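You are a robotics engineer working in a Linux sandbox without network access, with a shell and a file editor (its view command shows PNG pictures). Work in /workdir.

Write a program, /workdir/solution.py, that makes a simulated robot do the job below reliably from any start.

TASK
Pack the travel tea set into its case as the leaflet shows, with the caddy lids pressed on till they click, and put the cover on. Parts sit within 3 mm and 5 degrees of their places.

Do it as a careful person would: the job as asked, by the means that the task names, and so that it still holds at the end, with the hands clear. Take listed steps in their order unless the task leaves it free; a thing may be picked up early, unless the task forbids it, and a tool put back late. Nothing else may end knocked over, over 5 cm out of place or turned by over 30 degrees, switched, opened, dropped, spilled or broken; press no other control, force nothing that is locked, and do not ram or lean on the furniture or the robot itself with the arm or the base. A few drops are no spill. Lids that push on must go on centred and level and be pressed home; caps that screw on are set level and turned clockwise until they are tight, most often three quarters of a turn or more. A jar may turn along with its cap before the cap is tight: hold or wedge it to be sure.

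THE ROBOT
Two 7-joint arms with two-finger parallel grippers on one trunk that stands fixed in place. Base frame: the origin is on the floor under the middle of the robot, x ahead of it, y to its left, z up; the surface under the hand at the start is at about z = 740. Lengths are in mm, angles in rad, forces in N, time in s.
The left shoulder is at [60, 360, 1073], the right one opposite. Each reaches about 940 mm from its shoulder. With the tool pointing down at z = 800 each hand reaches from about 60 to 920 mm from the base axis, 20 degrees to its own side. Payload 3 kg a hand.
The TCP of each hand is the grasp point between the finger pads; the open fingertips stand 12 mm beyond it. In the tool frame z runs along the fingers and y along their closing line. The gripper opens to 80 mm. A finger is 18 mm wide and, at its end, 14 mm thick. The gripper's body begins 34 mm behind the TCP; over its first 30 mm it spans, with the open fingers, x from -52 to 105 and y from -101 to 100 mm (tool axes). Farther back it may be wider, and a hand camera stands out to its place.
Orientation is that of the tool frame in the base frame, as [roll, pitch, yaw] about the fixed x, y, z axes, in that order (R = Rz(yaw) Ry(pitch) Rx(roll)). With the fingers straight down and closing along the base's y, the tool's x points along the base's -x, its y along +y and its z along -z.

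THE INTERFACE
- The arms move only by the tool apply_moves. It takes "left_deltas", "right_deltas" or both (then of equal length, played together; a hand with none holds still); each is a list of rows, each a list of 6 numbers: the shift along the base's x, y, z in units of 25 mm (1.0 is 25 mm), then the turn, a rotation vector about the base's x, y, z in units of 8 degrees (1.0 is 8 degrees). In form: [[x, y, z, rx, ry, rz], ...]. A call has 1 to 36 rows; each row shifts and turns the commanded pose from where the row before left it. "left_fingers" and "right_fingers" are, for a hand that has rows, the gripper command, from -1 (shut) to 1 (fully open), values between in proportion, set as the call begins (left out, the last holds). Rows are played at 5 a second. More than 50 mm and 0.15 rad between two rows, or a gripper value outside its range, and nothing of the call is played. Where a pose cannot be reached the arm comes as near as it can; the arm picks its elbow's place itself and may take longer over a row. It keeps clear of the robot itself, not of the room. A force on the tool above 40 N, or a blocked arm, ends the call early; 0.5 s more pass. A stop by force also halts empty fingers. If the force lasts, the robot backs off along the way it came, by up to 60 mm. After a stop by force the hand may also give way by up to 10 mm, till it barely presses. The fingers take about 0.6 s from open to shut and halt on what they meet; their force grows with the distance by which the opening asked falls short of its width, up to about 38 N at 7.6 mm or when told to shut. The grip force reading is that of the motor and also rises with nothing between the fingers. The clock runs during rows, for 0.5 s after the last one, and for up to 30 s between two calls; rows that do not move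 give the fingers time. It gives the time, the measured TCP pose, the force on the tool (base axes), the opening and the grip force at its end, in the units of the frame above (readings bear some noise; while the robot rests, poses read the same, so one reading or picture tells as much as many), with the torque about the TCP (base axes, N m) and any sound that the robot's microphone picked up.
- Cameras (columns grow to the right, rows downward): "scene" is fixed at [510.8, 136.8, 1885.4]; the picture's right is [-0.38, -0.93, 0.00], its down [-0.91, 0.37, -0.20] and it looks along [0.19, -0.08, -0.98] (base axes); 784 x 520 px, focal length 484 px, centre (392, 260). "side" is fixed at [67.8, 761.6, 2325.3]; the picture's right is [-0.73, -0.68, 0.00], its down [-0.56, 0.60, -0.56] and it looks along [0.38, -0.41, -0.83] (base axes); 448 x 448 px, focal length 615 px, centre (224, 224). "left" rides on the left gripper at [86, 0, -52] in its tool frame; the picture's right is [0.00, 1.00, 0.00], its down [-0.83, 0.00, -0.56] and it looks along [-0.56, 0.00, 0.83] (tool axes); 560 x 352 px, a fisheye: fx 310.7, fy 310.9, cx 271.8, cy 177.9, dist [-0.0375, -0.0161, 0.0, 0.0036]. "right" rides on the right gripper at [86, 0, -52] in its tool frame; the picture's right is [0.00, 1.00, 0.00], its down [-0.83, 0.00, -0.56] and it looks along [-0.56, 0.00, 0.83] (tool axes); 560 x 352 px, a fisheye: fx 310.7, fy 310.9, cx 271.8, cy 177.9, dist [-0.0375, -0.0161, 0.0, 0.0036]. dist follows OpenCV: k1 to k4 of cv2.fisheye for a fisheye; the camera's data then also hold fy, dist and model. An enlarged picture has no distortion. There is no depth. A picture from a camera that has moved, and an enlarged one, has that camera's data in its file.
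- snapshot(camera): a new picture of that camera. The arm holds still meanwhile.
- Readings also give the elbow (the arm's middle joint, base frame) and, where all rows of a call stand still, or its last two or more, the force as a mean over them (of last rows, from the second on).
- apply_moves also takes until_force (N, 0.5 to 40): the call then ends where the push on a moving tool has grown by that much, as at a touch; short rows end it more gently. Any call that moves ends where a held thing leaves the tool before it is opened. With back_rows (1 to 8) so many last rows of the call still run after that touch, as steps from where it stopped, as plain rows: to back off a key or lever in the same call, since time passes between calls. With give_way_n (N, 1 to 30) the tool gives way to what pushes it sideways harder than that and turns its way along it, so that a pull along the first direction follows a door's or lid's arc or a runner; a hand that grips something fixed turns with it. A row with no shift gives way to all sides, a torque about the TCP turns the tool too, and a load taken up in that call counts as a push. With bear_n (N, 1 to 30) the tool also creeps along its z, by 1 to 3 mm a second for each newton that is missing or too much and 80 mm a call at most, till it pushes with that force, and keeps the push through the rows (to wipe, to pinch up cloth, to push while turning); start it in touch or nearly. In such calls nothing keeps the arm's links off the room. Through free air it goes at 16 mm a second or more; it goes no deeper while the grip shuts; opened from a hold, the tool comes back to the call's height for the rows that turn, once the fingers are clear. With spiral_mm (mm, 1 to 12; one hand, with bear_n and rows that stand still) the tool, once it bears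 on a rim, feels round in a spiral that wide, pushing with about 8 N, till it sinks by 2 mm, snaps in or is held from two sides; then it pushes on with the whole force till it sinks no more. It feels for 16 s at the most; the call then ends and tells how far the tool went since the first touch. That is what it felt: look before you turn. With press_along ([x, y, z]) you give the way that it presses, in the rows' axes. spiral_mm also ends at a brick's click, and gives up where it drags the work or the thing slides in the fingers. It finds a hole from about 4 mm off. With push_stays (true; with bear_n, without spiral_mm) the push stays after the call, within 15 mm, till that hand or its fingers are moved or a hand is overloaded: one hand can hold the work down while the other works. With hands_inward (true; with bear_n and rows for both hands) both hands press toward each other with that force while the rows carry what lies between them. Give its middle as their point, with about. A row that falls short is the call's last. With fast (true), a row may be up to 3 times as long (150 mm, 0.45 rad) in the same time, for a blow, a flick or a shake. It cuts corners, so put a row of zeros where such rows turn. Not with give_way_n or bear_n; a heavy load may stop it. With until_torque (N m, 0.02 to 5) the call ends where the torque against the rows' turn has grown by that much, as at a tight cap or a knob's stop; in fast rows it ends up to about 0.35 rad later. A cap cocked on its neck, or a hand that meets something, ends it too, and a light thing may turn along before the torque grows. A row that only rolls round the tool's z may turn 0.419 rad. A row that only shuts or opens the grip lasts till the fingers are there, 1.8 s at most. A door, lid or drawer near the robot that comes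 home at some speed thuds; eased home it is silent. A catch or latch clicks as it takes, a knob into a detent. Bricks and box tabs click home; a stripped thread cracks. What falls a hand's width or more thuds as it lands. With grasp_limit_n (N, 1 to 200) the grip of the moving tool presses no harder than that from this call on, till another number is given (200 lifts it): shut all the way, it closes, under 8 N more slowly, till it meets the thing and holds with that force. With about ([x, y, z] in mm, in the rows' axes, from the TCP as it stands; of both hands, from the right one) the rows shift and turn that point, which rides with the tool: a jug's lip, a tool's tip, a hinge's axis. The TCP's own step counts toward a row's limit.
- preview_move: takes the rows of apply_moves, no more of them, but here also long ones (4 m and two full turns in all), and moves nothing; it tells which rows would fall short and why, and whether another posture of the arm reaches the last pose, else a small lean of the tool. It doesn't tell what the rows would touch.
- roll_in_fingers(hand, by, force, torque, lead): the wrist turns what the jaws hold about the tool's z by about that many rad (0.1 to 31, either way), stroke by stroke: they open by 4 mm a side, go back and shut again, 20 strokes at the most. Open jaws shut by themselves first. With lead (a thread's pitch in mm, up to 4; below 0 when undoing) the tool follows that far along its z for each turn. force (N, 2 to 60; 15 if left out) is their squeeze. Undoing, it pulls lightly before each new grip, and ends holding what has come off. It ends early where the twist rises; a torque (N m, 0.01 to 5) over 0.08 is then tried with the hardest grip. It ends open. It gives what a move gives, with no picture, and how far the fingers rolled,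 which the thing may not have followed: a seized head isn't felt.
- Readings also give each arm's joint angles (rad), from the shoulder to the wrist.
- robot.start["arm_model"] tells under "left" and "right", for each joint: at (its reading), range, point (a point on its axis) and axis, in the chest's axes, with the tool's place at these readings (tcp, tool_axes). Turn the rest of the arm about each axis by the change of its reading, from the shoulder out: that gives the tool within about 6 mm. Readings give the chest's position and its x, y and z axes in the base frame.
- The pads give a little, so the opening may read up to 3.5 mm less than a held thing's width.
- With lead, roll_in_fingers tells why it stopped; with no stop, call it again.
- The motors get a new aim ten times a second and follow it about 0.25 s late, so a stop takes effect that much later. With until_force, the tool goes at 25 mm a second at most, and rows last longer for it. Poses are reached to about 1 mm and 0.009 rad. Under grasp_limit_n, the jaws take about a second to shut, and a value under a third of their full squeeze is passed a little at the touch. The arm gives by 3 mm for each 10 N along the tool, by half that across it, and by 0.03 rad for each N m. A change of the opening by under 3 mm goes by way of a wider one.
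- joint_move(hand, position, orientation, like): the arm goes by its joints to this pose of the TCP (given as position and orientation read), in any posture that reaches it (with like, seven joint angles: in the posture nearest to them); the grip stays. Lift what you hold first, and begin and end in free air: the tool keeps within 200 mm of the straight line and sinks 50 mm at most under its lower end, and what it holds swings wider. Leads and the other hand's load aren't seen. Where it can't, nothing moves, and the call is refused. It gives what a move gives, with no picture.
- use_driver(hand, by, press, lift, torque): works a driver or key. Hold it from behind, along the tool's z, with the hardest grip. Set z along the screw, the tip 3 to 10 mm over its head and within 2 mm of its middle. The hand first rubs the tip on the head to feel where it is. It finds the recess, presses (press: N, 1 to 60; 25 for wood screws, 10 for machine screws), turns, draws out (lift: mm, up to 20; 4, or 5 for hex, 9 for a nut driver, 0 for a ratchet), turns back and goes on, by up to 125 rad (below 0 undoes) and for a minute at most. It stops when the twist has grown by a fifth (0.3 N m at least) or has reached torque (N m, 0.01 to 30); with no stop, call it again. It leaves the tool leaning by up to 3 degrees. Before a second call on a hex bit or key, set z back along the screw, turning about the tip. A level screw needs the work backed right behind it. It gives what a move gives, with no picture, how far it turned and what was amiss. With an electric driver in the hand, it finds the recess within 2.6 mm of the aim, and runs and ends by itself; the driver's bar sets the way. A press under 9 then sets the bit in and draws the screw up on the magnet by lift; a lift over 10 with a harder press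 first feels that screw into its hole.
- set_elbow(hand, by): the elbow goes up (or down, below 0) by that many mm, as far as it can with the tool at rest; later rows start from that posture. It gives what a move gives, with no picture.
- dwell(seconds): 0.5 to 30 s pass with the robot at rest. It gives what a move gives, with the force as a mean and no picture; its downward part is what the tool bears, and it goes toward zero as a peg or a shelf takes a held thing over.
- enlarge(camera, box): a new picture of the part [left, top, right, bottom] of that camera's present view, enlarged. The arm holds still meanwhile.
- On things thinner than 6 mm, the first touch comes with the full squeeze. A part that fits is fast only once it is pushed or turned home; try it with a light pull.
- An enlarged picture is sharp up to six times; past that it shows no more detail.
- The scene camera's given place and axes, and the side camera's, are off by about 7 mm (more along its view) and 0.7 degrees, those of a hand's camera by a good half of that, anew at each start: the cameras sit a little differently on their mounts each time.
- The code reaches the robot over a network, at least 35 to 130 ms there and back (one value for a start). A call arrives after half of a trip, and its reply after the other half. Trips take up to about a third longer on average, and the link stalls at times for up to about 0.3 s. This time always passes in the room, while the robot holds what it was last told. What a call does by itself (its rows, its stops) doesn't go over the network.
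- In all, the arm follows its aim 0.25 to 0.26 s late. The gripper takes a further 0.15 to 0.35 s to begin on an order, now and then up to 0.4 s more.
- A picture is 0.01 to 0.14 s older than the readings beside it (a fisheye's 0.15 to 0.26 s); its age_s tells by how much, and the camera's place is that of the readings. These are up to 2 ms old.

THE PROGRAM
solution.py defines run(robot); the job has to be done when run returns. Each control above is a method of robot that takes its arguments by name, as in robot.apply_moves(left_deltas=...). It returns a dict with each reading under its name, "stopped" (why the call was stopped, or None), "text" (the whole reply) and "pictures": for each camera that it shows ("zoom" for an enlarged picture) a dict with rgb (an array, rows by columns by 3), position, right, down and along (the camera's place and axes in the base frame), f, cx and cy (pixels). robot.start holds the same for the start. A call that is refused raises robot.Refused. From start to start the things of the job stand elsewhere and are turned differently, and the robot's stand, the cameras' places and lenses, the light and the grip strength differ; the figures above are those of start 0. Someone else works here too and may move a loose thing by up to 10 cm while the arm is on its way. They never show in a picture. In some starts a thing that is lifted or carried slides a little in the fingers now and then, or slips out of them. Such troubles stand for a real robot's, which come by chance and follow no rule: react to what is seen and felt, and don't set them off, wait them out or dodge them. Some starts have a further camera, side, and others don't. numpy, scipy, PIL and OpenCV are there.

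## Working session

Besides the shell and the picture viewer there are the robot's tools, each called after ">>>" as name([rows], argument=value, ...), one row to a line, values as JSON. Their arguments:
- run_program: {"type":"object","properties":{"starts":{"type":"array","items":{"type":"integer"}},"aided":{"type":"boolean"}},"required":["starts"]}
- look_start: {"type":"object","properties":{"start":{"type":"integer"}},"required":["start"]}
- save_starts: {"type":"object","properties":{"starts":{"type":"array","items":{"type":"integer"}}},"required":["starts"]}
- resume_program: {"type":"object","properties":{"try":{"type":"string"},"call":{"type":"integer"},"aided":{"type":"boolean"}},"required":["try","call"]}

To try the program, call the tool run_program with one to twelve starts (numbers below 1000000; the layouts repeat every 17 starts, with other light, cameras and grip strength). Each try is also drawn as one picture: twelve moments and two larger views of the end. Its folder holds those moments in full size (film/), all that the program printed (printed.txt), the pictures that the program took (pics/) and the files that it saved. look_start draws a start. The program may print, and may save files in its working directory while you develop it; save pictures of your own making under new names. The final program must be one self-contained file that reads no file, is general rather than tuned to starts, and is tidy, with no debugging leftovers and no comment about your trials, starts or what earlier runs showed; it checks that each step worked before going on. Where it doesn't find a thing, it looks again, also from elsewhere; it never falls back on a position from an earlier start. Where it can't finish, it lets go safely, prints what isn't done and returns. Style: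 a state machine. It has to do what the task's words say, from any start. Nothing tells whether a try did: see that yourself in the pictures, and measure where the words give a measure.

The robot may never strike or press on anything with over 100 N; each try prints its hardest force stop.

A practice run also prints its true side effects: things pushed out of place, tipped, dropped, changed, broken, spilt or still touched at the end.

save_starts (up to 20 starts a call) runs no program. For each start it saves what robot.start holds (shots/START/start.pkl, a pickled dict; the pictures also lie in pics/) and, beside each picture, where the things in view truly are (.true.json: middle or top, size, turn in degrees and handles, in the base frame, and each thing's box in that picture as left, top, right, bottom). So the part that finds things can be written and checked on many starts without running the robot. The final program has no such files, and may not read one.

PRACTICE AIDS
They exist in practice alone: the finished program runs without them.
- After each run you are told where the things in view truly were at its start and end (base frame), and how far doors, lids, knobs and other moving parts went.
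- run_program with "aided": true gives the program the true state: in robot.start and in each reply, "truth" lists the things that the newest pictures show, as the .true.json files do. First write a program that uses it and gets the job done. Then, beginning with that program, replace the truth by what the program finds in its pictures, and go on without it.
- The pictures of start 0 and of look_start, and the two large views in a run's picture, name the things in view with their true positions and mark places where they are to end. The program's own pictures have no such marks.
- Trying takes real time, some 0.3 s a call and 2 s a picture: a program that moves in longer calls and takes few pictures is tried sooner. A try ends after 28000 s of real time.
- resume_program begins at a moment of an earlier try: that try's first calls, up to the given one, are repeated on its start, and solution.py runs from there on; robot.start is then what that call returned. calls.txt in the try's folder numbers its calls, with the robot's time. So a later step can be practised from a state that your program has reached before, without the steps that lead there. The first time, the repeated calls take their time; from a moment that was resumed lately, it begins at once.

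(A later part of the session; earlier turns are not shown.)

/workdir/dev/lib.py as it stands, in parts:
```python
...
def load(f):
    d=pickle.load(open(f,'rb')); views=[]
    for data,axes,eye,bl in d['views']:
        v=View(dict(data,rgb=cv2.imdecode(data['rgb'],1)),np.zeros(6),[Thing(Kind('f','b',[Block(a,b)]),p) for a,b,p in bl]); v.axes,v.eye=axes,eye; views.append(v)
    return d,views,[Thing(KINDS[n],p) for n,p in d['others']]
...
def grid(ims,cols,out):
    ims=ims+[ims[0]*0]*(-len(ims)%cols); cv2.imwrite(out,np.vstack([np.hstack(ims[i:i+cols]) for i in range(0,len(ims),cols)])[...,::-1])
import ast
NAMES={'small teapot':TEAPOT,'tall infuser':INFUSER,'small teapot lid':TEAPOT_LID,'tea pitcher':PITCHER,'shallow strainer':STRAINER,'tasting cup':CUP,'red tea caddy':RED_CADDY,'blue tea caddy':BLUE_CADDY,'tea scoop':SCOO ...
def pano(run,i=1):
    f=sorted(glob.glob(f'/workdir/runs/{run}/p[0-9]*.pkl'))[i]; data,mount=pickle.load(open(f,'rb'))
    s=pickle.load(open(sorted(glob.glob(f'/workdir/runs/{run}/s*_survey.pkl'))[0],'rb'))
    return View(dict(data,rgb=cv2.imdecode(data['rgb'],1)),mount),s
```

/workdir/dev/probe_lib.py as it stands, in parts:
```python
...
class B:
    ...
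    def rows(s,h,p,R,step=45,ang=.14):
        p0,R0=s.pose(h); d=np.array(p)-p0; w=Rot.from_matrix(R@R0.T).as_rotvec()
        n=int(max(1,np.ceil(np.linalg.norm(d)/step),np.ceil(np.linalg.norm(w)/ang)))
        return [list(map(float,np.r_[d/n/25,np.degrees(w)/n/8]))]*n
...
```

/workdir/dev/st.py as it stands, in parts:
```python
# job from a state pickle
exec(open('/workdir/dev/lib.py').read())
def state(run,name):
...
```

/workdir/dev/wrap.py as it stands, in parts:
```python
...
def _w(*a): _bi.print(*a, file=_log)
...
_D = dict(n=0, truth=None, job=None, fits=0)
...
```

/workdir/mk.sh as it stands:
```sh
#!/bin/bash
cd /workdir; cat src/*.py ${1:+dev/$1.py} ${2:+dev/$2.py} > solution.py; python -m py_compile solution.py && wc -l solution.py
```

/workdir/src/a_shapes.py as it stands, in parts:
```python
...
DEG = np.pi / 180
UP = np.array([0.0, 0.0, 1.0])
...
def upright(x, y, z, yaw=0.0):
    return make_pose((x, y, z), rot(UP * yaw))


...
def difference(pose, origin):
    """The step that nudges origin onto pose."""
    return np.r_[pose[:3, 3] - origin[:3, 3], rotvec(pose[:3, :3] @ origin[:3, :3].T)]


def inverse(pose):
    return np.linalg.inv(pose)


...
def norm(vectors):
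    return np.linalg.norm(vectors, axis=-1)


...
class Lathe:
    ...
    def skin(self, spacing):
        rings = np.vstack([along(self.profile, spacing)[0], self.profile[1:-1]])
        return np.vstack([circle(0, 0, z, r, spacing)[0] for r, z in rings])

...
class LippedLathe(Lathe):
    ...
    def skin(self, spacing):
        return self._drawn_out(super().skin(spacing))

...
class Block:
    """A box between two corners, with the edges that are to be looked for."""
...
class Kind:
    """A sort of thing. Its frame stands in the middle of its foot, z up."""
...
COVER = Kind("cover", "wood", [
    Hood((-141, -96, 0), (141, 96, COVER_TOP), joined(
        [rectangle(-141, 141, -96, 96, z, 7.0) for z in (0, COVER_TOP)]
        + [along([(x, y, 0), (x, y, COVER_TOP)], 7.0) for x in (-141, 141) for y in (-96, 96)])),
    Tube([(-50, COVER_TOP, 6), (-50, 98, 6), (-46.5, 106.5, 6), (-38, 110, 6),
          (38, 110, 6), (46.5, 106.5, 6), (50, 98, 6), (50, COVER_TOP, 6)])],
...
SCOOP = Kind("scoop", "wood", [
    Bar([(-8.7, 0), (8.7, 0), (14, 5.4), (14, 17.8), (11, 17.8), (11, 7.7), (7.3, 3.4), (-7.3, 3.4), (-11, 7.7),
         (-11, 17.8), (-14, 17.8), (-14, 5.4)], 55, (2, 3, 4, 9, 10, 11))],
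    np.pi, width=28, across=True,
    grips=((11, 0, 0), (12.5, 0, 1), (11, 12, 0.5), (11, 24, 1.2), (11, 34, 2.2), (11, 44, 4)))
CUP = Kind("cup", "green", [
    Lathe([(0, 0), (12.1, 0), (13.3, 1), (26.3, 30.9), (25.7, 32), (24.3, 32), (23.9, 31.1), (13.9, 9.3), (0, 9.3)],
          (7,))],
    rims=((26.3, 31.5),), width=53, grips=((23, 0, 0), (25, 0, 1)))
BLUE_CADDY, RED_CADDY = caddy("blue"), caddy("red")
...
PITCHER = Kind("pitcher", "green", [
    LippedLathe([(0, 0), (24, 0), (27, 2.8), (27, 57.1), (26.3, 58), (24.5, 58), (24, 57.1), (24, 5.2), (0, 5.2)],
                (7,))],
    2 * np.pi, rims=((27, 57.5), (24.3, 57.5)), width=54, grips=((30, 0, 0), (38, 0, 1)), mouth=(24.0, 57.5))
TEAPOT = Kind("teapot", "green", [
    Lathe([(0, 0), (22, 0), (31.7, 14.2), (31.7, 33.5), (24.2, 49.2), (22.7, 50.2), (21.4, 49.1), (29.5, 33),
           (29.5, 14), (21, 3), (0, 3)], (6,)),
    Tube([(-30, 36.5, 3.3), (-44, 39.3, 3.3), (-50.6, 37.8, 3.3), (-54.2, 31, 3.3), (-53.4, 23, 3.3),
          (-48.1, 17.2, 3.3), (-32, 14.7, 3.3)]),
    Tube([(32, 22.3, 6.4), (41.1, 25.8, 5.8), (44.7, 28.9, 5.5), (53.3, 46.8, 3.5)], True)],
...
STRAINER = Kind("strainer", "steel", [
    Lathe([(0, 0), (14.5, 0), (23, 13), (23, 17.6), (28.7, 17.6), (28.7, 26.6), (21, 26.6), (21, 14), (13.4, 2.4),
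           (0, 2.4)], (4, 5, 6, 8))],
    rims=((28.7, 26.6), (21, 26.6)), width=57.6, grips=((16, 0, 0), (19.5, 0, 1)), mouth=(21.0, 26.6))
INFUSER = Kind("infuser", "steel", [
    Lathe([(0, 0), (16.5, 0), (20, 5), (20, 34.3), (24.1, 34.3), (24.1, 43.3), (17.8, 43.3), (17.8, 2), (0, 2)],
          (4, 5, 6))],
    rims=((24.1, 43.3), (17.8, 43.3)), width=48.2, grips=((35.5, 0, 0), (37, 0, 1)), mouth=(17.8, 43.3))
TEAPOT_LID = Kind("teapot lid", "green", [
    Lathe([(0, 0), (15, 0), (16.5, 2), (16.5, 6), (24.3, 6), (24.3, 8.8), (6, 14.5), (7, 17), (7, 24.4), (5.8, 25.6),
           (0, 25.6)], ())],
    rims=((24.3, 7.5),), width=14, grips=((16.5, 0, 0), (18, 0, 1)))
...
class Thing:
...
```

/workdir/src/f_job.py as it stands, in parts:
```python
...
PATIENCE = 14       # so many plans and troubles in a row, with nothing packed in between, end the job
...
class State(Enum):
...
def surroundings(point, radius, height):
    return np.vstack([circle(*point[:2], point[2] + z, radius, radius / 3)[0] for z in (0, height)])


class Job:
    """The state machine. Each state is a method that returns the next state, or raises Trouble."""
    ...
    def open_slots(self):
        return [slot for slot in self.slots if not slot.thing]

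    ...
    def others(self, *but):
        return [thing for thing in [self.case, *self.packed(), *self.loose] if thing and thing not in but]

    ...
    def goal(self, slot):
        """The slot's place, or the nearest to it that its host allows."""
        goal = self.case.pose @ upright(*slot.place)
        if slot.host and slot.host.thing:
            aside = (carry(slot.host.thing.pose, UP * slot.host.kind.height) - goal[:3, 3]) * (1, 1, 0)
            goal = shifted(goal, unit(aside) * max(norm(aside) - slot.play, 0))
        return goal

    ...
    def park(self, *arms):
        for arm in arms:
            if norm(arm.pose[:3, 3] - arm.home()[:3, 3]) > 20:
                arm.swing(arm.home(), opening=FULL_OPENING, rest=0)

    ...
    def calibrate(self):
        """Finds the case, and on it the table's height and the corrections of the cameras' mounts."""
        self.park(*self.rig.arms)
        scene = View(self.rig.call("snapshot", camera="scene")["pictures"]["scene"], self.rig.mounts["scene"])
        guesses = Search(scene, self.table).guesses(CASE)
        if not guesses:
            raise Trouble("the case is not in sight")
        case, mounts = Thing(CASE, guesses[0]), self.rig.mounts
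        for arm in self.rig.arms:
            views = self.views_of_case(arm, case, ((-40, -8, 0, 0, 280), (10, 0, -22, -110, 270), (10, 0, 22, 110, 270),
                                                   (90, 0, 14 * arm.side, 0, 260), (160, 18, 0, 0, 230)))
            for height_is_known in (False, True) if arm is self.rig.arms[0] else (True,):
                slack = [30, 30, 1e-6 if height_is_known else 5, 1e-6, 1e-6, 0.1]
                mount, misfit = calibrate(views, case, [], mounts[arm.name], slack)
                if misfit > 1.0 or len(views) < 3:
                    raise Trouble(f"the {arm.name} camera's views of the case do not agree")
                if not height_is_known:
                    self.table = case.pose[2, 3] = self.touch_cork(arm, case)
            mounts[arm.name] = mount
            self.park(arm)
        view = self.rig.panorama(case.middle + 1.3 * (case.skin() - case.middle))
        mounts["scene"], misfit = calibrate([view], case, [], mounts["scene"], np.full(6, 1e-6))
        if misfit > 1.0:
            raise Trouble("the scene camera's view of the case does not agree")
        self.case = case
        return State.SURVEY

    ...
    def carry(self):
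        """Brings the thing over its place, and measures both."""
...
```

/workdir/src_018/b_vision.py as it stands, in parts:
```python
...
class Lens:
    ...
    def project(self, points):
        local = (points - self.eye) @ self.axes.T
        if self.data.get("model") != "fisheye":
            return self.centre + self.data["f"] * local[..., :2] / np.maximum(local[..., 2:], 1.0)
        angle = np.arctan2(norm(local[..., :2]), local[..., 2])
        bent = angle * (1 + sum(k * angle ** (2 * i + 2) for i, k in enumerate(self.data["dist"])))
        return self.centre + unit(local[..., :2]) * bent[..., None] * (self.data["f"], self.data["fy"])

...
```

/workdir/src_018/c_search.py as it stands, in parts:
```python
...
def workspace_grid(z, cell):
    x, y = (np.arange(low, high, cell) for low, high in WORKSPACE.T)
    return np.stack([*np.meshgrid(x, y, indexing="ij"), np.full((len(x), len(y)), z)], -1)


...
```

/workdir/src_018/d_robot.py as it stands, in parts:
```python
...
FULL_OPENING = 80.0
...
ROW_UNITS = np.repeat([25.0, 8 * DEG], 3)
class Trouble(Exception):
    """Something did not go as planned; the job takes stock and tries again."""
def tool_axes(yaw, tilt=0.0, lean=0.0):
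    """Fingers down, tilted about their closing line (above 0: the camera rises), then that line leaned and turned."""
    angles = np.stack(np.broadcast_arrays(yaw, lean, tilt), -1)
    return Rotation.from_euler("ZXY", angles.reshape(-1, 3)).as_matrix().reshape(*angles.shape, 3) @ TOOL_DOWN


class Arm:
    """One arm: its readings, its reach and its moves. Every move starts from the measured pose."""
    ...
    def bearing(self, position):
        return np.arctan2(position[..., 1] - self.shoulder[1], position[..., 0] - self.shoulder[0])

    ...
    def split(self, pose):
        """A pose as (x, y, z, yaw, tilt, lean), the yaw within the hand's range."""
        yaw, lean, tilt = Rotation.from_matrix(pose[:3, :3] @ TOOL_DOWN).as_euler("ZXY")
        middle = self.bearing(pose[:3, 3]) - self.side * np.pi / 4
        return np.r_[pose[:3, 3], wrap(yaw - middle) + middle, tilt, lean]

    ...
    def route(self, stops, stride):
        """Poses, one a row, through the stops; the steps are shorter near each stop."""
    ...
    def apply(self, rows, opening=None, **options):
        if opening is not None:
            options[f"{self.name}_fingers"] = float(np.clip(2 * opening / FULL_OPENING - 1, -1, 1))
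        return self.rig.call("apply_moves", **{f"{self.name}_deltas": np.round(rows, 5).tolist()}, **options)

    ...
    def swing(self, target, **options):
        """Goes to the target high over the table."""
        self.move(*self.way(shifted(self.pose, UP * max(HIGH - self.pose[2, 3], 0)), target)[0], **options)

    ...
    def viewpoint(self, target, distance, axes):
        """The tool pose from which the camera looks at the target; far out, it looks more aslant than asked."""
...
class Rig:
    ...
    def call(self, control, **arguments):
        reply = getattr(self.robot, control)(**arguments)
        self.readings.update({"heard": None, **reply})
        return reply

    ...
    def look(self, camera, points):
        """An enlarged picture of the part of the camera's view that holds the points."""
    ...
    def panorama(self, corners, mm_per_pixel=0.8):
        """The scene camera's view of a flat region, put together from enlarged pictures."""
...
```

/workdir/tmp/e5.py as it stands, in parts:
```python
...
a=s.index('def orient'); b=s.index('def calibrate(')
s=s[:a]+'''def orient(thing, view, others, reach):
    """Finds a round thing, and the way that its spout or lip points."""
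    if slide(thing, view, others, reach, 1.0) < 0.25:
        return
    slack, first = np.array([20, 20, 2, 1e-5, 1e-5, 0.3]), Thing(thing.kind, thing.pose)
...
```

```bash
cd /workdir && cat > dev/drop.py <<'E'
# dev only: lets things fall on purpose, to practise the recovery
import random as _random
_DROP = dict(p=0.6, again=0.0, seen=set(), last=None, kinds=None)
_move = Arm.move
_travel = Job.travel
def _tv(self, arm, target, opening=None):
    held = self.held if self.plan and arm is self.arm else None
    key = self.slot.name if self.slot else held and held.kind.name
    if held and held.kind is not COVER and _D["state"] == "carry" and (not _DROP["kinds"] or held.kind in _DROP["kinds"]) and _random.random() < (_DROP["again"] if key in _DROP["seen"] else _DROP["p"]):
        _DROP["seen"].add(key)
        def mv(a, *stops, opening=None, stride=32.0, rest=2):
            poses = a.route(stops, stride); rows = [difference(q, p) / ROW_UNITS for p, q in zip(poses, poses[1:])] + [np.zeros(6)] * 4
            k = _random.randint(1, min(len(rows) - 4, 35)); a.apply(rows[:k]); a.apply(rows[k:k + 4], a.width + 9); a.apply(np.zeros((3, 6)), 0.0)
            _DROP["last"] = held; _w("  DROPPED", held.kind.name, k, len(rows))
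            raise Trouble("dropped on purpose")
        Arm.move = mv
        try: _travel(self, arm, target, opening)
        finally: Arm.move = _move
    if held: _DROP["seen"].add(key)
    _travel(self, arm, target, opening)
Job.travel = _tv
E
cat > dev/drv7.py <<'E'
exec(open("/workdir/dev/drop.py").read())
_TN = {TEAPOT: 'small teapot', INFUSER: 'tall infuser', TEAPOT_LID: 'small teapot lid', PITCHER: 'tea pitcher', STRAINER: 'shallow strainer', CUP: 'tasting cup', RED_CADDY: 'red tea caddy', BLUE_CADDY: 'blue tea caddy', SCOOP: 'tea scoop'}
_DROP["kinds"] = set(_TN); _DROP["p"] = 0.75
_extra = []
_others = Job.others
Job.others = lambda self, *but: _others(self, *but) + _extra
_survey = Job.survey
def _sv(self):
    thing, _DROP["last"] = _DROP["last"], None
    if not thing: return _survey(self)
    self.patience = PATIENCE
    self.park(*self.rig.arms); self.rig.call("snapshot", camera="scene")
    known = [t for t in self.others(thing) if t.kind is thing.kind]
    xs = [x for x in _D["truth"] if x["name"] == _TN[thing.kind]]
    if not xs: _w("## LOST", thing.kind.name); return State.FINISH
    x = max(xs, key=lambda x: min([norm(np.array(x["centre"]) - t.middle) for t in known] + [999])); c = np.array(x["centre"], float)
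    _w("## FELL", thing.kind.name, x, "in case frame", carry(inverse(self.case.pose), c))
    if x["tilt"] < 2 and c[2] < self.table + thing.kind.height / 2 + 2:
        thing.pose = upright(c[0], c[1], self.table, x["yaw"] * DEG); return State.CHOOSE
    pan = self.rig.panorama(workspace_grid(self.table, 20.0).reshape(-1, 3)); views = []
    arm = min(self.rig.arms, key=lambda a: norm(a.shoulder - c)); aim = c + np.random.uniform(-8, 8, 3)
    for turn, tilt in ((-40, 0), (20, 28), (90, 0)):
        pose = arm.viewpoint(aim, 260.0, tool_axes(arm.bearing(aim) - arm.side * turn * DEG, tilt * DEG))
        if pose is not None: arm.swing(pose, opening=FULL_OPENING, rest=2); views.append(self.rig.look(arm.name, surroundings(aim - UP * 40, 85.0, 80.0)))
    self.park(arm)
    _pickle.dump(dict(kind=thing.kind.name, truth=x, aim=aim, table=self.table, pose=thing.pose, others=[(o.kind.name, o.pose.copy()) for o in _others(self, thing)], extra=[e.middle for e in _extra],
        views=[(dict(v.data, rgb=cv2.imencode(".png", v.data["rgb"])[1]), v.axes, v.eye, [(b.kind.solids[0].low, b.kind.solids[0].high, b.pose) for b in v.blockers]) for v in [pan] + views]), open(f"d{_D['n']:03d}_{thing.kind.name.replace(' ', '_')}.pkl", "wb"))
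    r = max(thing.kind.radius, 30) * 0.9
    _extra.append(Thing(Kind("junk", "black", [Block((-r, -r, 0), (r, r, c[2] + 28 - self.table))]), upright(c[0], c[1], self.table)))
    self.loose.remove(thing)
    gone = [self.slot or next(s for s in self.open_slots()[::-1] if s.kind is thing.kind)]
    for s in self.open_slots():
        if s not in gone and (s.host in gone or norm((self.goal(s)[:3, 3] - c)[:2]) < r + 40 + (20 if s.kind is TEAPOT else 0) or s.kind is COVER): gone.append(s)
    for s in gone:
        self.slots.remove(s)
        if s is not gone[0]:
            t = next(t for t in self.loose[::-1] if t.kind is s.kind); self.loose.remove(t); _stay.append(t)
    return State.CHOOSE
_stay = []
_o2 = _others
_others = lambda self, *but: _o2(self, *but) + _stay
Job.survey = _sv
Job.early_plan = Job.case_plan = lambda self: None
Job.inspect = lambda self: State.FINISH
E
./mk.sh wrap drv7
```

```text
1946 solution.py
```

>>> run_program(starts=[1,4,6,7,8,30], aided=true)

```text
start 1: the program ran to its end; ended at 719 s after 379 calls; force stops 0; side effects: none; picture: runs/020_start1/film.png
truly, at the start (base frame, mm): tea case middle [741.0, -70.0, 758.0], turned -90.0 degrees; small teapot middle [919.0, -213.0, 765.0], turned -64.0 degrees; tall infuser middle [903.0, -364.0, 761.0], turned -86.0 degrees; small teapot lid middle [825.0, -264.0, 753.0], turned -88.0 degrees; tea pitcher middle [821.0, -372.0, 769.0], turned -81.0 degrees; shallow strainer middle [884.0, -478.0, 753.0], turned -62.0 degrees; tasting cup middle [635.0, 171.0, 756.0], turned -90.0 degrees; tasting cup middle [663.0, 257.0, 756.0], turned -77.0 degrees; tasting cup middle [643.0, 348.0, 756.0], turned -111.0 degrees; tasting cup middle [753.0, 157.0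, 756.0], turned -102.0 degrees; tasting cup middle [759.0, 231.0, 756.0], turned -95.0 degrees; tasting cup middle [761.0, 363.0, 756.0], turned -102.0 degrees; red tea caddy middle [743.0, -265.0, 769.0], turned -102.0 degrees; blue tea caddy middle [719.0, -330.0, 769.0], turned -86.0 degrees; tea scoop middle [732.0, -446.0, 749.0], turned 14.0 degrees; case cover middle [918.0, 298.0, 799.0], turned -92.0 degrees
truly, at the end (base frame, mm): tea case middle [741.0, -70.0, 758.0], turned -90.0 degrees; small teapot middle [919.0, -213.0, 765.0], turned -64.0 degrees; tall infuser middle [903.0, -364.0, 761.0], turned -86.0 degrees; small teapot lid middle [825.0, -264.0, 753.0], turned -88.0 degrees; tea pitcher middle [821.0, -372.0, 769.0], turned -81.0 degrees; shallow strainer middle [884.0, -478.0, 753.0], turned -62.0 degrees; tasting cup middle [635.0, 171.0, 756.0], turned -90.0 degrees; tasting cup middle [663.0, 257.0, 756.0], turned -77.0 degrees; tasting cup middle [643.0, 348.0, 756.0], turned -111.0 degrees; tasting cup middle [753.0, 157.0, 756.0], turned -102.0 degrees; tasting cup middle [759.0, 231.0, 756.0], turned -95.0 degrees; tasting cup middle [761.0, 363.0, 756.0], turned -102.0 degrees; red tea caddy middle [792.0, -172.0, 787.0], turned -88.0 degrees; blue tea caddy middle [691.0, -173.0, 787.0], turned -66.0 degrees; tea scoop middle [736.0, -38.0, 782.0], turned 90.0 degrees; case cover middle [918.0, 298.0, 799.0], turned -92.0 degrees

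start 4: the program ran to its end; ended at 712 s after 379 calls; force stops 0; side effects: none; picture: runs/020_start4/film.png
truly, at the start (base frame, mm): tea case middle [785.0, -56.0, 758.0], turned -86.0 degrees; small teapot middle [922.0, -284.0, 765.0], turned -73.0 degrees; tall infuser middle [911.0, -405.0, 761.0], turned -117.0 degrees; small teapot lid middle [721.0, -254.0, 753.0], turned -77.0 degrees; tea pitcher middle [797.0, -353.0, 769.0], turned -95.0 degrees; shallow strainer middle [817.0, -497.0, 753.0], turned -61.0 degrees; tasting cup middle [628.0, 98.0, 756.0], turned -93.0 degrees; tasting cup middle [687.0, 192.0, 756.0], turned -84.0 degrees; tasting cup middle [675.0, 303.0, 756.0], turned -86.0 degrees; tasting cup middle [767.0, 167.0, 756.0], turned -97.0 degrees; tasting cup middle [771.0, 262.0, 756.0], turned -86.0 degrees; tasting cup middle [753.0, 353.0, 756.0], turned -76.0 degrees; red tea caddy middle [638.0, -214.0, 769.0], turned -100.0 degrees; blue tea caddy middle [716.0, -367.0, 769.0], turned -95.0 degrees; tea scoop middle [694.0, -484.0, 749.0], turned -9.0 degrees; case cover middle [925.0, 250.0, 799.0], turned -90.0 degrees
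truly, at the end (base frame, mm): tea case middle [784.0, -56.0, 758.0], turned -86.0 degrees; small teapot middle [831.0, 14.0, 783.0], turned -86.0 degrees; tall infuser middle [844.0, -338.0, 761.0], turned 48.0 degrees; small teapot lid middle [721.0, -254.0, 753.0], turned -77.0 degrees; tea pitcher middle [836.0, -85.0, 787.0], turned -83.0 degrees; shallow strainer middle [802.0, -133.0, 794.0], turned -66.0 degrees; tasting cup middle [691.0, 58.0, 792.0], turned -97.0 degrees; tasting cup middle [694.0, 16.0, 794.0], turned -30.0 degrees; tasting cup middle [675.0, 303.0, 756.0], turned -86.0 degrees; tasting cup middle [764.0, 138.0, 756.0], turned -99.0 degrees; tasting cup middle [771.0, 262.0, 756.0], turned -86.0 degrees; tasting cup middle [753.0, 353.0, 756.0], turned -76.0 degrees; red tea caddy middle [840.0, -155.0, 787.0], turned -98.0 degrees; blue tea caddy middle [743.0, -163.0, 787.0], turned -78.0 degrees; tea scoop middle [777.0, -28.0, 778.0], turned -87.0 degrees; case cover middle [925.0, 250.0, 799.0], turned -90.0 degrees

start 6: the program ran to its end; ended at 407 s after 207 calls; force stops 0; side effects: none; picture: runs/020_start6/film.png
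truly, at the start (base frame, mm): tea case middle [752.0, -69.0, 758.0], turned -95.0 degrees; small teapot middle [911.0, -231.0, 765.0], turned -95.0 degrees; tall infuser middle [920.0, -341.0, 761.0], turned -87.0 degrees; small teapot lid middle [827.0, -272.0, 753.0], turned -82.0 degrees; tea pitcher middle [815.0, -349.0, 769.0], turned -93.0 degrees; shallow strainer middle [872.0, -440.0, 753.0], turned -80.0 degrees; tasting cup middle [699.0, 165.0, 756.0], turned -87.0 degrees; tasting cup middle [647.0, 246.0, 756.0], turned -98.0 degrees; tasting cup middle [682.0, 332.0, 756.0], turned -74.0 degrees; tasting cup middle [780.0, 134.0, 756.0], turned -89.0 degrees; tasting cup middle [763.0, 243.0, 756.0], turned -87.0 degrees; tasting cup middle [767.0, 361.0, 756.0], turned -87.0 degrees; red tea caddy middle [753.0, -277.0, 769.0], turned -87.0 degrees; blue tea caddy middle [724.0, -368.0, 769.0], turned -102.0 degrees; tea scoop middle [663.0, -473.0, 749.0], turned 33.0 degrees; case cover middle [925.0, 250.0, 799.0], turned -90.0 degrees
truly, at the end (base frame, mm): tea case middle [752.0, -69.0, 758.0], turned -95.0 degrees; small teapot middle [911.0, -231.0, 765.0], turned -95.0 degrees; tall infuser middle [920.0, -341.0, 761.0], turned -87.0 degrees; small teapot lid middle [827.0, -272.0, 753.0], turned -82.0 degrees; tea pitcher middle [815.0, -349.0, 769.0], turned -93.0 degrees; shallow strainer middle [872.0, -440.0, 753.0], turned -80.0 degrees; tasting cup middle [704.0, 33.0, 774.0], turned -99.0 degrees; tasting cup middle [699.0, -33.0, 774.0], turned -94.0 degrees; tasting cup middle [682.0, 332.0, 756.0], turned -74.0 degrees; tasting cup middle [782.0, 132.0, 756.0], turned -89.0 degrees; tasting cup middle [742.0, 154.0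, 758.0], turned -93.0 degrees; tasting cup middle [708.0, 120.0, 758.0], turned -166.0 degrees; red tea caddy middle [753.0, -277.0, 769.0], turned -87.0 degrees; blue tea caddy middle [724.0, -368.0, 769.0], turned -102.0 degrees; tea scoop middle [749.0, -39.0, 778.0], turned 85.0 degrees; case cover middle [925.0, 250.0, 799.0], turned -90.0 degrees

start 7: the program ran to its end; ended at 707 s after 395 calls; force stops 0; side effects: none; picture: runs/020_start7/film.png
truly, at the start (base frame, mm): tea case middle [774.0, -58.0, 758.0], turned -98.0 degrees; small teapot middle [922.0, -302.0, 765.0], turned -82.0 degrees; tall infuser middle [941.0, -447.0, 761.0], turned -124.0 degrees; small teapot lid middle [837.0, -279.0, 753.0], turned -95.0 degrees; tea pitcher middle [813.0, -371.0, 769.0], turned -107.0 degrees; shallow strainer middle [833.0, -469.0, 753.0], turned -112.0 degrees; tasting cup middle [661.0, 155.0, 756.0], turned -81.0 degrees; tasting cup middle [667.0, 241.0, 756.0], turned -78.0 degrees; tasting cup middle [634.0, 348.0, 756.0], turned -74.0 degrees; tasting cup middle [744.0, 161.0, 756.0], turned -100.0 degrees; tasting cup middle [771.0, 242.0, 756.0], turned -87.0 degrees; tasting cup middle [756.0, 354.0, 756.0], turned -82.0 degrees; red tea caddy middle [622.0, -191.0, 769.0], turned -85.0 degrees; blue tea caddy middle [758.0, -297.0, 769.0], turned -79.0 degrees; tea scoop middle [678.0, -452.0, 749.0], turned 9.0 degrees; case cover middle [918.0, 271.0, 799.0], turned -90.0 degrees
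truly, at the end (base frame, mm): tea case middle [774.0, -58.0, 758.0], turned -98.0 degrees; small teapot middle [833.0, 2.0, 783.0], turned -98.0 degrees; tall infuser middle [925.0, -422.0, 762.0], turned -138.0 degrees; small teapot lid middle [837.0, -279.0, 753.0], turned -95.0 degrees; tea pitcher middle [819.0, -99.0, 787.0], turned -95.0 degrees; shallow strainer middle [819.0, -98.0, 811.0], turned -82.0 degrees; tasting cup middle [732.0, 45.0, 774.0], turned -89.0 degrees; tasting cup middle [674.0, 67.0, 759.0], turned -106.0 degrees; tasting cup middle [634.0, 348.0, 756.0], turned -74.0 degrees; tasting cup middle [722.0, -21.0, 774.0], turned -113.0 degrees; tasting cup middle [723.0, -20.0, 783.0], turned -104.0 degrees; tasting cup middle [756.0, 354.0, 756.0], turned -82.0 degrees; red tea caddy middle [811.0, -168.0, 787.0], turned -85.0 degrees; blue tea caddy middle [711.0, -155.0, 787.0], turned -60.0 degrees; tea scoop middle [772.0, -29.0, 778.0], turned 82.0 degrees; case cover middle [918.0, 271.0, 799.0], turned -90.0 degrees

start 8: the program ran to its end; ended at 339 s after 168 calls; force stops 0; side effects: none; picture: runs/020_start8/film.png
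truly, at the start (base frame, mm): tea case middle [715.0, -61.0, 758.0], turned -86.0 degrees; small teapot middle [929.0, -281.0, 765.0], turned -74.0 degrees; tall infuser middle [939.0, -466.0, 761.0], turned -116.0 degrees; small teapot lid middle [813.0, -254.0, 753.0], turned -90.0 degrees; tea pitcher middle [817.0, -346.0, 769.0], turned -75.0 degrees; shallow strainer middle [838.0, -444.0, 753.0], turned -106.0 degrees; tasting cup middle [647.0, 145.0, 756.0], turned -89.0 degrees; tasting cup middle [675.0, 244.0, 756.0], turned -78.0 degrees; tasting cup middle [630.0, 350.0, 756.0], turned -100.0 degrees; tasting cup middle [731.0, 156.0, 756.0], turned -79.0 degrees; tasting cup middle [752.0, 242.0, 756.0], turned -90.0 degrees; tasting cup middle [733.0, 335.0, 756.0], turned -106.0 degrees; red tea caddy middle [739.0, -282.0, 769.0], turned -98.0 degrees; blue tea caddy middle [744.0, -387.0, 769.0], turned -89.0 degrees; tea scoop middle [681.0, -474.0, 749.0], turned 38.0 degrees; case cover middle [912.0, 257.0, 799.0], turned -89.0 degrees
truly, at the end (base frame, mm): tea case middle [767.0, -73.0, 758.0], turned -85.0 degrees; small teapot middle [929.0, -281.0, 765.0], turned -74.0 degrees; tall infuser middle [939.0, -466.0, 761.0], turned -116.0 degrees; small teapot lid middle [813.0, -254.0, 753.0], turned -90.0 degrees; tea pitcher middle [817.0, -346.0, 769.0], turned -75.0 degrees; shallow strainer middle [838.0, -444.0, 753.0], turned -106.0 degrees; tasting cup middle [647.0, 145.0, 756.0], turned -89.0 degrees; tasting cup middle [675.0, 244.0, 756.0], turned -78.0 degrees; tasting cup middle [630.0, 350.0, 756.0], turned -100.0 degrees; tasting cup middle [731.0, 156.0, 756.0], turned -79.0 degrees; tasting cup middle [752.0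, 242.0, 756.0], turned -90.0 degrees; tasting cup middle [733.0, 335.0, 756.0], turned -106.0 degrees; red tea caddy middle [827.0, -170.0, 787.0], turned -107.0 degrees; blue tea caddy middle [710.0, -354.0, 762.0], turned 25.0 degrees; tea scoop middle [759.0, -43.0, 778.0], turned 95.0 degrees; case cover middle [912.0, 257.0, 799.0], turned -89.0 degrees

start 30: the program ran to its end; ended at 318 s after 156 calls; force stops 0; side effects: none; picture: runs/020_start30/film.png
truly, at the start (base frame, mm): tea case middle [723.0, -63.0, 758.0], turned -82.0 degrees; small teapot middle [911.0, -251.0, 765.0], turned -83.0 degrees; tall infuser middle [936.0, -429.0, 761.0], turned -123.0 degrees; small teapot lid middle [827.0, -266.0, 753.0], turned -99.0 degrees; tea pitcher middle [802.0, -359.0, 769.0], turned -74.0 degrees; shallow strainer middle [809.0, -470.0, 753.0], turned -90.0 degrees; tasting cup middle [682.0, 165.0, 756.0], turned -64.0 degrees; tasting cup middle [661.0, 249.0, 756.0], turned -101.0 degrees; tasting cup middle [694.0, 370.0, 756.0], turned -73.0 degrees; tasting cup middle [763.0, 166.0, 756.0], turned -89.0 degrees; tasting cup middle [758.0, 248.0, 756.0], turned -95.0 degrees; tasting cup middle [785.0, 359.0, 756.0], turned -96.0 degrees; red tea caddy middle [744.0, -258.0, 769.0], turned -96.0 degrees; blue tea caddy middle [725.0, -352.0, 769.0], turned -98.0 degrees; tea scoop middle [709.0, -472.0, 749.0], turned 20.0 degrees; case cover middle [925.0, 250.0, 799.0], turned -90.0 degrees
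truly, at the end (base frame, mm): tea case middle [723.0, -63.0, 758.0], turned -82.0 degrees; small teapot middle [911.0, -251.0, 765.0], turned -83.0 degrees; tall infuser middle [936.0, -429.0, 761.0], turned -123.0 degrees; small teapot lid middle [827.0, -266.0, 753.0], turned -99.0 degrees; tea pitcher middle [802.0, -359.0, 769.0], turned -74.0 degrees; shallow strainer middle [809.0, -470.0, 753.0], turned -90.0 degrees; tasting cup middle [682.0, 165.0, 756.0], turned -64.0 degrees; tasting cup middle [661.0, 249.0, 756.0], turned -101.0 degrees; tasting cup middle [694.0, 370.0, 756.0], turned -73.0 degrees; tasting cup middle [763.0, 166.0, 756.0], turned -89.0 degrees; tasting cup middle [675.0, 92.0, 759.0], turned -110.0 degrees; tasting cup middle [785.0, 359.0, 756.0], turned -96.0 degrees; red tea caddy middle [771.0, -236.0, 762.0], turned 8.0 degrees; blue tea caddy middle [687.0, -172.0, 787.0], turned 23.0 degrees; tea scoop middle [714.0, -44.0, 782.0], turned 97.0 degrees; case cover middle [925.0, 250.0, 799.0], turned -90.0 degrees
```

```bash
cd /workdir; for s in 1 4 6 7 8 30; do echo == $s; grep -E "^## (FELL|LOST)|Error|^## [a-z]+: " runs/020_start$s/log.txt | grep -v "on purpose" | sed -E "s/'name': '[a-z ]*', //; s/'size': \[[^]]*\], //; s/'box'.*\} in/in/" | cut -c4-170; done; ls runs/020*/d*.pkl | wc -l
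```

```text
== 1
FELL scoop {'centre': [736.0, -38.0, 782.0], 'yaw': 90.0, 'tilt': 4, 'foot_top_z': [769.0, 794.0]} in case frame [-32.3  -5.3  41.8]
FELL red caddy {'centre': [739.0, -260.0, 769.0], 'yaw': -97.0, 'tilt': 0, 'foot_top_z': [740.0, 799.0]} in case frame [189.7  -2.2  28.8]
approach: the red caddy is not where it was
carry: the right arm stopped in row 8 (right hand): the held thing left the tool; the commanded pose is now the measured one
seat: the blue caddy met something over its place
carry: the blue caddy is not in the fingers as it was
FELL blue caddy {'centre': [725.0, -327.0, 769.0], 'yaw': -86.0, 'tilt': 0, 'foot_top_z': [740.0, 799.0]} in case frame [257.3 -15.4  28.8]
carry: the right arm stopped in row 7 (right hand): the held thing left the tool; the commanded pose is now the measured one
carry: the right arm stopped in row 12 (right hand): the held thing left the tool; the commanded pose is now the measured one
survey: not found: caddy lid
survey: not found: caddy lid
survey: not found: caddy lid
survey: not found: caddy lid
survey: not found: caddy lid
survey: not found: caddy lid
survey: not found: caddy lid
survey: not found: caddy lid
survey: not found: caddy lid
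survey: not found: caddy lid
survey: not found: caddy lid
survey: not found: caddy lid
== 4
FELL cup {'centre': [691.0, 58.0, 792.0], 'yaw': -95.0, 'tilt': 0, 'foot_top_z': [776.0, 808.0]} in case frame [-120.2  -85.2   51.7]
FELL cup {'centre': [695.0, 16.0, 794.0], 'yaw': -30.0, 'tilt': 67, 'foot_top_z': [756.0, 832.0]} in case frame [-78.1 -84.4  53.7]
FELL cup {'centre': [695.0, 16.0, 794.0], 'yaw': -30.0, 'tilt': 67, 'foot_top_z': [756.0, 832.0]} in case frame [-78.1 -84.4  53.7]
FELL blue caddy {'centre': [718.0, -355.0, 769.0], 'yaw': -94.0, 'tilt': 0, 'foot_top_z': [740.0, 799.0]} in case frame [293.6 -89.5  28.7]
FELL red caddy {'centre': [842.0, -155.0, 787.0], 'yaw': -98.0, 'tilt': 0, 'foot_top_z': [758.0, 817.0]} in case frame [103.1  49.3  46.7]
FELL pitcher {'centre': [816.0, -223.0, 769.0], 'yaw': -90.0, 'tilt': 0, 'foot_top_z': [740.0, 798.0]} in case frame [168.9  18.2  28.7]
FELL teapot {'centre': [918.0, -284.0, 765.0], 'yaw': -72.0, 'tilt': 0, 'foot_top_z': [740.0, 790.0]} in case frame [236.8 115.9  24.7]
carry: the right arm stopped in row 7 (right hand): the held thing left the tool; the commanded pose is now the measured one
FELL strainer {'centre': [802.0, -133.0, 794.0], 'yaw': -66.0, 'tilt': 22, 'foot_top_z': [767.0, 821.0]} in case frame [77.5 12.1 53.7]
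FELL infuser {'centre': [844.0, -338.0, 761.0], 'yaw': 48.0, 'tilt': 180, 'foot_top_z': [740.0, 783.0]} in case frame [285.   39.2  20.7]
== 6
FELL scoop {'centre': [675.0, -383.0, 749.0], 'yaw': 69.0, 'tilt': 0, 'foot_top_z': [740.0, 758.0]} in case frame [319.1 -52.6   8.7]
FELL cup {'centre': [673.0, 110.0, 756.0], 'yaw': -107.0, 'tilt': 0, 'foot_top_z': [740.0, 772.0]} in case frame [-172.1  -91.6   15.7]
FELL cup {'centre': [750.0, 168.0, 758.0], 'yaw': -112.0, 'tilt': 12, 'foot_top_z': [735.0, 781.0]} in case frame [-235.7  -19.3   17.7]
FELL cup {'centre': [708.0, 120.0, 758.0], 'yaw': -166.0, 'tilt': 66, 'foot_top_z': [718.0, 799.0]} in case frame [-184.6  -57.5   17.7]
choose: no way to take the upper cup 2
choose: no way to take the upper cup 2
choose: no way to take the upper cup 2
choose: no way to take the upper cup 2
choose: no way to take the upper cup 2
choose: no way to take the upper cup 2
choose: no way to take the upper cup 2
== 7
FELL cup {'centre': [746.0, 159.0, 756.0], 'yaw': -95.0, 'tilt': 0, 'foot_top_z': [740.0, 772.0]} in case frame [-211.6  -55.7   15.6]
FELL cup {'centre': [674.0, 67.0, 759.0], 'yaw': -106.0, 'tilt': 18, 'foot_top_z': [735.0, 784.0]} in case frame [-110.8 -114.9   18.6]
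carry: the left arm stopped in row 8 (left hand): the held thing left the tool; the commanded pose is now the measured one
FELL blue caddy {'centre': [731.0, -234.0, 769.0], 'yaw': -67.0, 'tilt': 0, 'foot_top_z': [740.0, 799.0]} in case frame [180.  -19.3  28.6]
FELL pitcher {'centre': [814.0, -354.0, 769.0], 'yaw': -106.0, 'tilt': 0, 'foot_top_z': [740.0, 798.0]} in case frame [287.2  78.6  28.6]
FELL teapot {'centre': [863.0, -362.0, 765.0], 'yaw': -104.0, 'tilt': 0, 'foot_top_z': [740.0, 790.0]} in case frame [288.8 127.9  24.6]
FELL strainer {'centre': [833.0, -447.0, 753.0], 'yaw': -110.0, 'tilt': 0, 'foot_top_z': [740.0, 767.0]} in case frame [376.6 108.9  12.6]
FELL infuser {'centre': [925.0, -422.0, 762.0], 'yaw': -138.0, 'tilt': 81, 'foot_top_z': [730.0, 795.0]} in case frame [340.5 196.9  21.6]
== 8
calibrate: the cork is not where it was seen
FELL scoop {'centre': [759.0, -42.0, 778.0], 'yaw': 96.0, 'tilt': 0, 'foot_top_z': [769.0, 787.0]} in case frame [-31.   -6.   37.5]
FELL blue caddy {'centre': [707.0, -355.0, 762.0], 'yaw': 25.0, 'tilt': 90, 'foot_top_z': [731.0, 792.0]} in case frame [275.4 -88.4  21.5]
FELL red caddy {'centre': [768.0, -245.0, 769.0], 'yaw': -97.0, 'tilt': 0, 'foot_top_z': [740.0, 799.0]} in case frame [171.9 -16.9  28.5]
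choose: no way to take the lid of the red caddy
== 30
FELL scoop {'centre': [714.0, -44.0, 782.0], 'yaw': 97.0, 'tilt': 4, 'foot_top_z': [769.0, 795.0]} in case frame [-19.8  -6.3  41.8]
FELL cup {'centre': [675.0, 92.0, 759.0], 'yaw': -110.0, 'tilt': 19, 'foot_top_z': [733.0, 786.0]} in case frame [-160.   -25.7   18.8]
FELL red caddy {'centre': [771.0, -236.0, 762.0], 'yaw': 8.0, 'tilt': 90, 'foot_top_z': [739.0, 785.0]} in case frame [178.3  23.   21.8]
FELL blue caddy {'centre': [712.0, -258.0, 769.0], 'yaw': 13.0, 'tilt': 0, 'foot_top_z': [740.0, 799.0]} in case frame [191.8 -38.5  28.8]
16
```

```bash
cd /workdir && python - <<'E'
exec(open('dev/lib.py').read())
ims=[]
for f in sorted(glob.glob('runs/020*/d*.pkl')):
    d,views,others=load(f); c=np.array(d['truth']['centre'],float)
    t=Thing(Kind('b','b',[Block((-40,-40,0),(40,40,30))]),upright(c[0],c[1],c[2]-15))
    for v in (views[0],views[-1]):
        pp=v.project(t.skin()); lo=pp.min(0); k=190/np.ptp(pp,axis=0).max()
        im=cv2.warpAffine(v.data['rgb'],np.array([[k,0,-k*lo[0]],[0,k,-k*lo[1]]]),(190,190),flags=cv2.INTER_CUBIC)
        cv2.putText(im,f.split('start')[1][:-4],(2,10),0,.35,(255,0,0)); ims.append(im)
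grid(ims,8,'tmp/v.png')
E
grep -B2 -A3 "stopped in row" runs/020_start{1,4,7}/log.txt -h | grep -E "STOP|^CARRY" | cut -c1-150
```

```text
CARRY red caddy
  c84 t205.1 r n12 d[ 24.5 121.8  50. ] -> [ 777.7 -233.   842.8] ytl[41.   0.1 -0. ] F[-0.1  2.3 -0.5] w0.2 g15.4  STOP row 8 (right hand): the held 
CARRY blue caddy
  c141 t295.2 r n11 d[-34.1 154.5  49.3] -> [ 710.1 -258.2  831.9] ytl[46.  -0.1  0.2] F[-0.3  2.8  0.1] w0.2 g14.2  STOP row 7 (right hand): the held
CARRY lid of the blue caddy
  c171 t345.8 r n12 d[ 59.8 117.6  90.4] -> [ 691.  -174.2  847.3] ytl[45.5  7.8  0.2] F[-0.5  0.1 -0.6] w4.2 g0.1  STOP row 12 (right hand): the held
CARRY teapot
  c295 t567.1 r n22 d[-31.1 322.4  44.7] -> [ 858.2 -288.3  863.1] ytl[ 46.  -19.6   0. ] F[0.1 0.6 0.1] w0.0 g24.2  STOP row 7 (right hand): the held
CARRY upper cup 2
  c150 t284.5 l n17 d[ -48.2 -261.4   61. ] -> [760.2 185.8 839.9] ytl[-19.8  -7.7   0.1] F[-0.6 -1.  -0.4] w23.5 g0.0  STOP row 8 (left hand): the he
```

View /workdir/tmp/v.png

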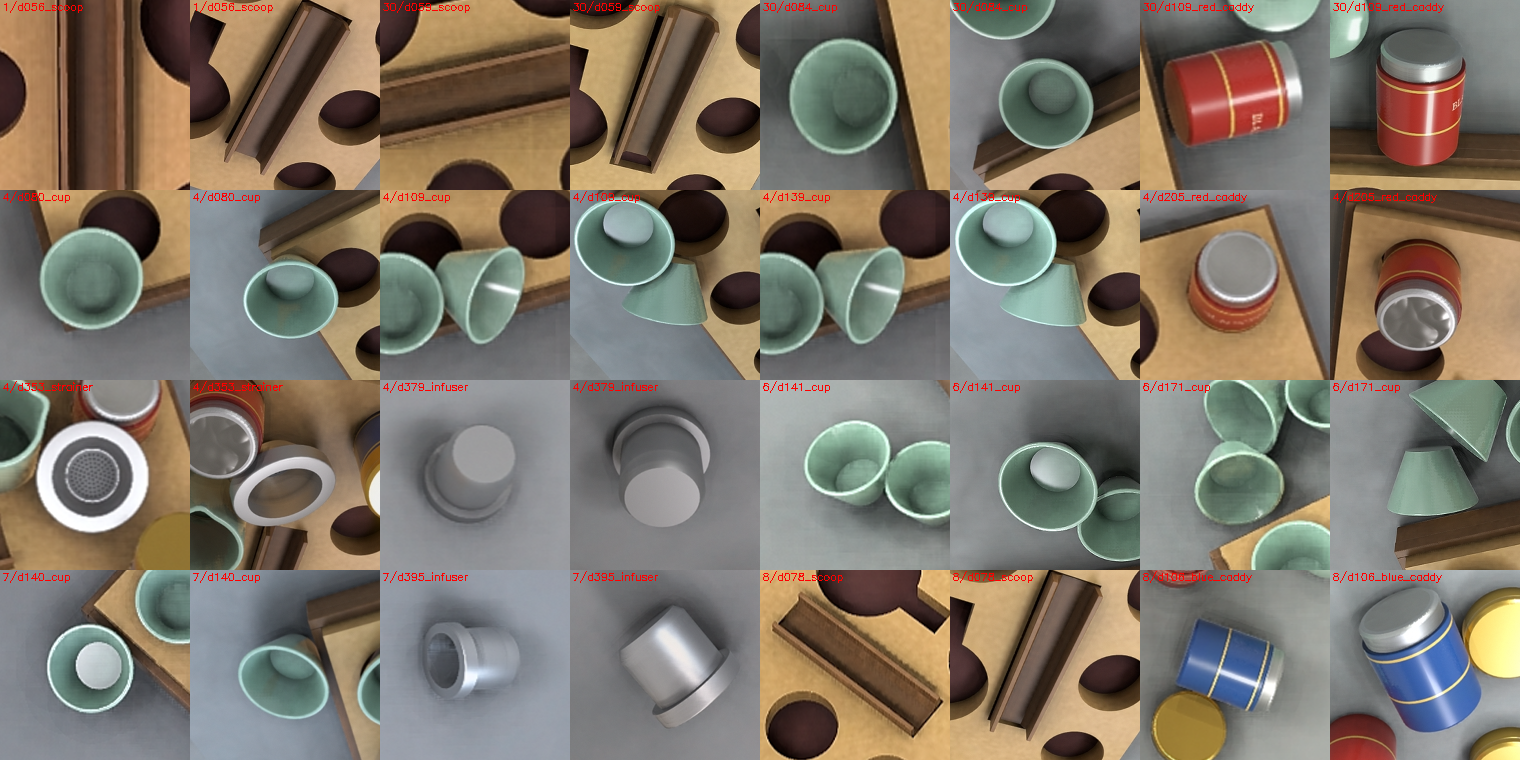

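```bash
cd /workdir && python - <<'E'
exec(open('dev/lib.py').read())
v,s=pano('020_start1',-1)
p=v.project(np.array([[720,-200,760.]]))[0].astype(int)
im=v.data['rgb'][max(p[1]-250,0):p[1]+250,max(p[0]-330,0):p[0]+330]
cv2.imwrite('tmp/v.png',im[...,::-1])
E
grep -A14 "c171 t345" runs/020_start1/log.txt | cut -c1-170; grep -B3 -A16 "seat: the blue" runs/020_start1/log.txt | cut -c1-220
```

```text
  c171 t345.8 r n12 d[ 59.8 117.6  90.4] -> [ 691.  -174.2  847.3] ytl[45.5  7.8  0.2] F[-0.5  0.1 -0.6] w4.2 g0.1  STOP row 12 (right hand): the held thing left the tool
## carry: the right arm stopped in row 12 (right hand): the held thing left the tool; the commanded pose is now the measured one
RECOVER lid of the blue caddy
  c172 t347.6 r n4 d[0. 0. 0.] -> [ 691.  -174.2  847.3] ytl[45.5  7.8  0.2] F[ 0.  -0.2 -1.5] w50.6 g0.0 {'right_fingers': 0.2749999999999999}  
  c173 t348.9 r n3 d[ 0.  0. 10.] -> [ 690.8 -173.7  857.4] ytl[45.5  7.8  0.2] F[-0.2 -0.6 -0.2] w50.6 g0.0   
  c174 t350.5 r n5 d[ 0.  0. 60.] -> [ 691.1 -174.1  918. ] ytl[45.5  7.8  0.2] F[-0.3 -0.1  0.6] w50.6 g0.0   
SURVEY lid of the blue caddy
  c175 t354.5 r n13 d[-281.1 -255.8  115.1] -> [ 410.5 -429.1 1030.9] ytl[-0.2 -0.  -0.1] F[ 0.5  0.2 -0.7] w79.5 g0.0 {'right_fingers': 1.0}  
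  f025_survey_case cNone ok=True m0.98 at[741.3 -70.3 740.2] yaw-90.02 lean0.0 moved[ 0.4 -0.2 -0. ] [-0.  -0.  -0.1] free[ 0.  -0.  -0.1] [-0.  -0.1  0. ] m0.98>0.98
  c179 t359.1 l n11 d[255.1 -52.2  -6.5] -> [ 664.6  379.4 1026.5] ytl[ 1.5 15.1  0.1] F[-0.1  0.1 -0.9] w79.8 g0.0   
  c181 t362.0 l n8 d[140.6 -37.1 -10.4] -> [ 804.9  340.8 1016.3] ytl[-1.2  7.1 -0. ] F[0.5 0.  0.8] w79.8 g0.0   
  c183 t365.6 l n11 d[ -61.3 -240.4   -7.5] -> [ 742.8  102.1 1010. ] ytl[-21.    2.7  -0.1] F[ 0.3  0.2 -1. ] w79.8 g0.0   
  c185 t369.9 l n15 d[-332.8  328.    23.1] -> [ 408.6  428.7 1032.2] ytl[ 0.3 -0.2 -0.4] F[0.1 0.6 0.3] w79.8 g0.0 {'left_fingers': 1.0}  
  c186 t373.4 r n11 d[254.1  50.8  -4.4] -> [ 664.7 -378.3 1025.8] ytl[-1.5 15.   0.3] F[ 0.2 -0.1  0.2] w79.5 g0.0   
  c188 t376.4 r n8 d[140.5  36.1  -9.7] -> [ 806.2 -340.6 1019.5] ytl[ 1.1  7.  -0.3] F[ 0.2 -0.9  1.2] w79.5 g0.1   
  f015_carry_case c123 ok=True m0.80 at[740.5 -69.7 740.2] yaw-90.01 lean0.0 moved[-0.8  0.4  0. ] [-0.  -0.   0.1] free[-0.1 -0.8  0.3] [-0.3  0.1 -0.1] m0.80>0.78
SEAT blue caddy
  c124 t267.1 r n3 d[ -3.1  -0.1 -14.2] -> [ 691.8 -172.5  834.8] ytl[52.4  0.3  0. ] F[-2.6  1.4  4.4] w42.1 g18.2 {'until_force': 8.0} STOP row 2 (right hand): the force on the tool changed by as much as w 
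## seat: the blue caddy met something over its place
RECOVER blue caddy
CARRY blue caddy
  c125 t268.6 r n4 d[-4.1  0.3 -4.3] -> [ 689.3 -171.7  833.7] ytl[52.4  3.2  0.7] F[-2.5  2.7  9.3] w42.3 g18.9   
  f016_carry_blue_caddy c126 ok=False m0.47 at[ 691.8 -172.5  793.5] yaw14.88 lean0.6 moved[0. 0. 0.] [0. 0. 0.]
## carry: the blue caddy is not in the fingers as it was
RECOVER blue caddy
PUT_BACK blue caddy
  c127 t272.0 r n11 d[  29.6 -158.5  -26.3] -> [ 717.5 -332.7  804.1] ytl[37.6  0.3 -0. ] F[ 0.4 -1.5  1.5] w38.8 g19.6   
  c128 t273.3 r n8 d[  1.4   2.5 -25.7] -> [ 717.9 -332.4  803.4] ytl[37.6  0.1  0.3] F[ 0.1  0.1 -1.1] w38.8 g20.1 {'until_force': 6.0} STOP row 3 (right hand): the force on the tool changed by as much as w 
  c129 t275.2 r n4 d[0. 0. 0.] -> [ 718.  -332.4  803.4] ytl[37.6  0.   0.3] F[ 0.6 -0.5 -0.5] w48.8 g0.1 {'right_fingers': 0.2250000000000001}  
  c130 t277.2 r n7 d[ 0.   0.  64.6] -> [ 717.3 -333.3  868.1] ytl[37.7  0.   0.3] F[-0.9 -1.4  0.7] w48.8 g0.0   
  c131 t280.5 r n12 d[-307.3  -96.6  165. ] -> [ 409.1 -429.4 1033.4] ytl[-0.2 -0.  -0.1] F[-0.4 -0.6  0. ] w79.7 g0.0 {'right_fingers': 1.0}  
  TRUTH new place blue tea caddy [ 725. -327.  769.]
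## FELL blue caddy {'name': 'blue tea caddy', 'centre': [725.0, -327.0, 769.0], 'size': [44.0, 44.0, 59.0], 'yaw': -86.0, 'tilt': 0, 'foot_top_z': [740.0, 799.0]} in case frame [257.3 -15.4  28.8]
CHOOSE blue caddy
  plan right blue caddy at[ 725.  -327.   740.2] to[ 690.5 -172.6  758.2] cost0.2 LIFT grasp[ 0.  0. 42.] open58.0 cpu0.4
```

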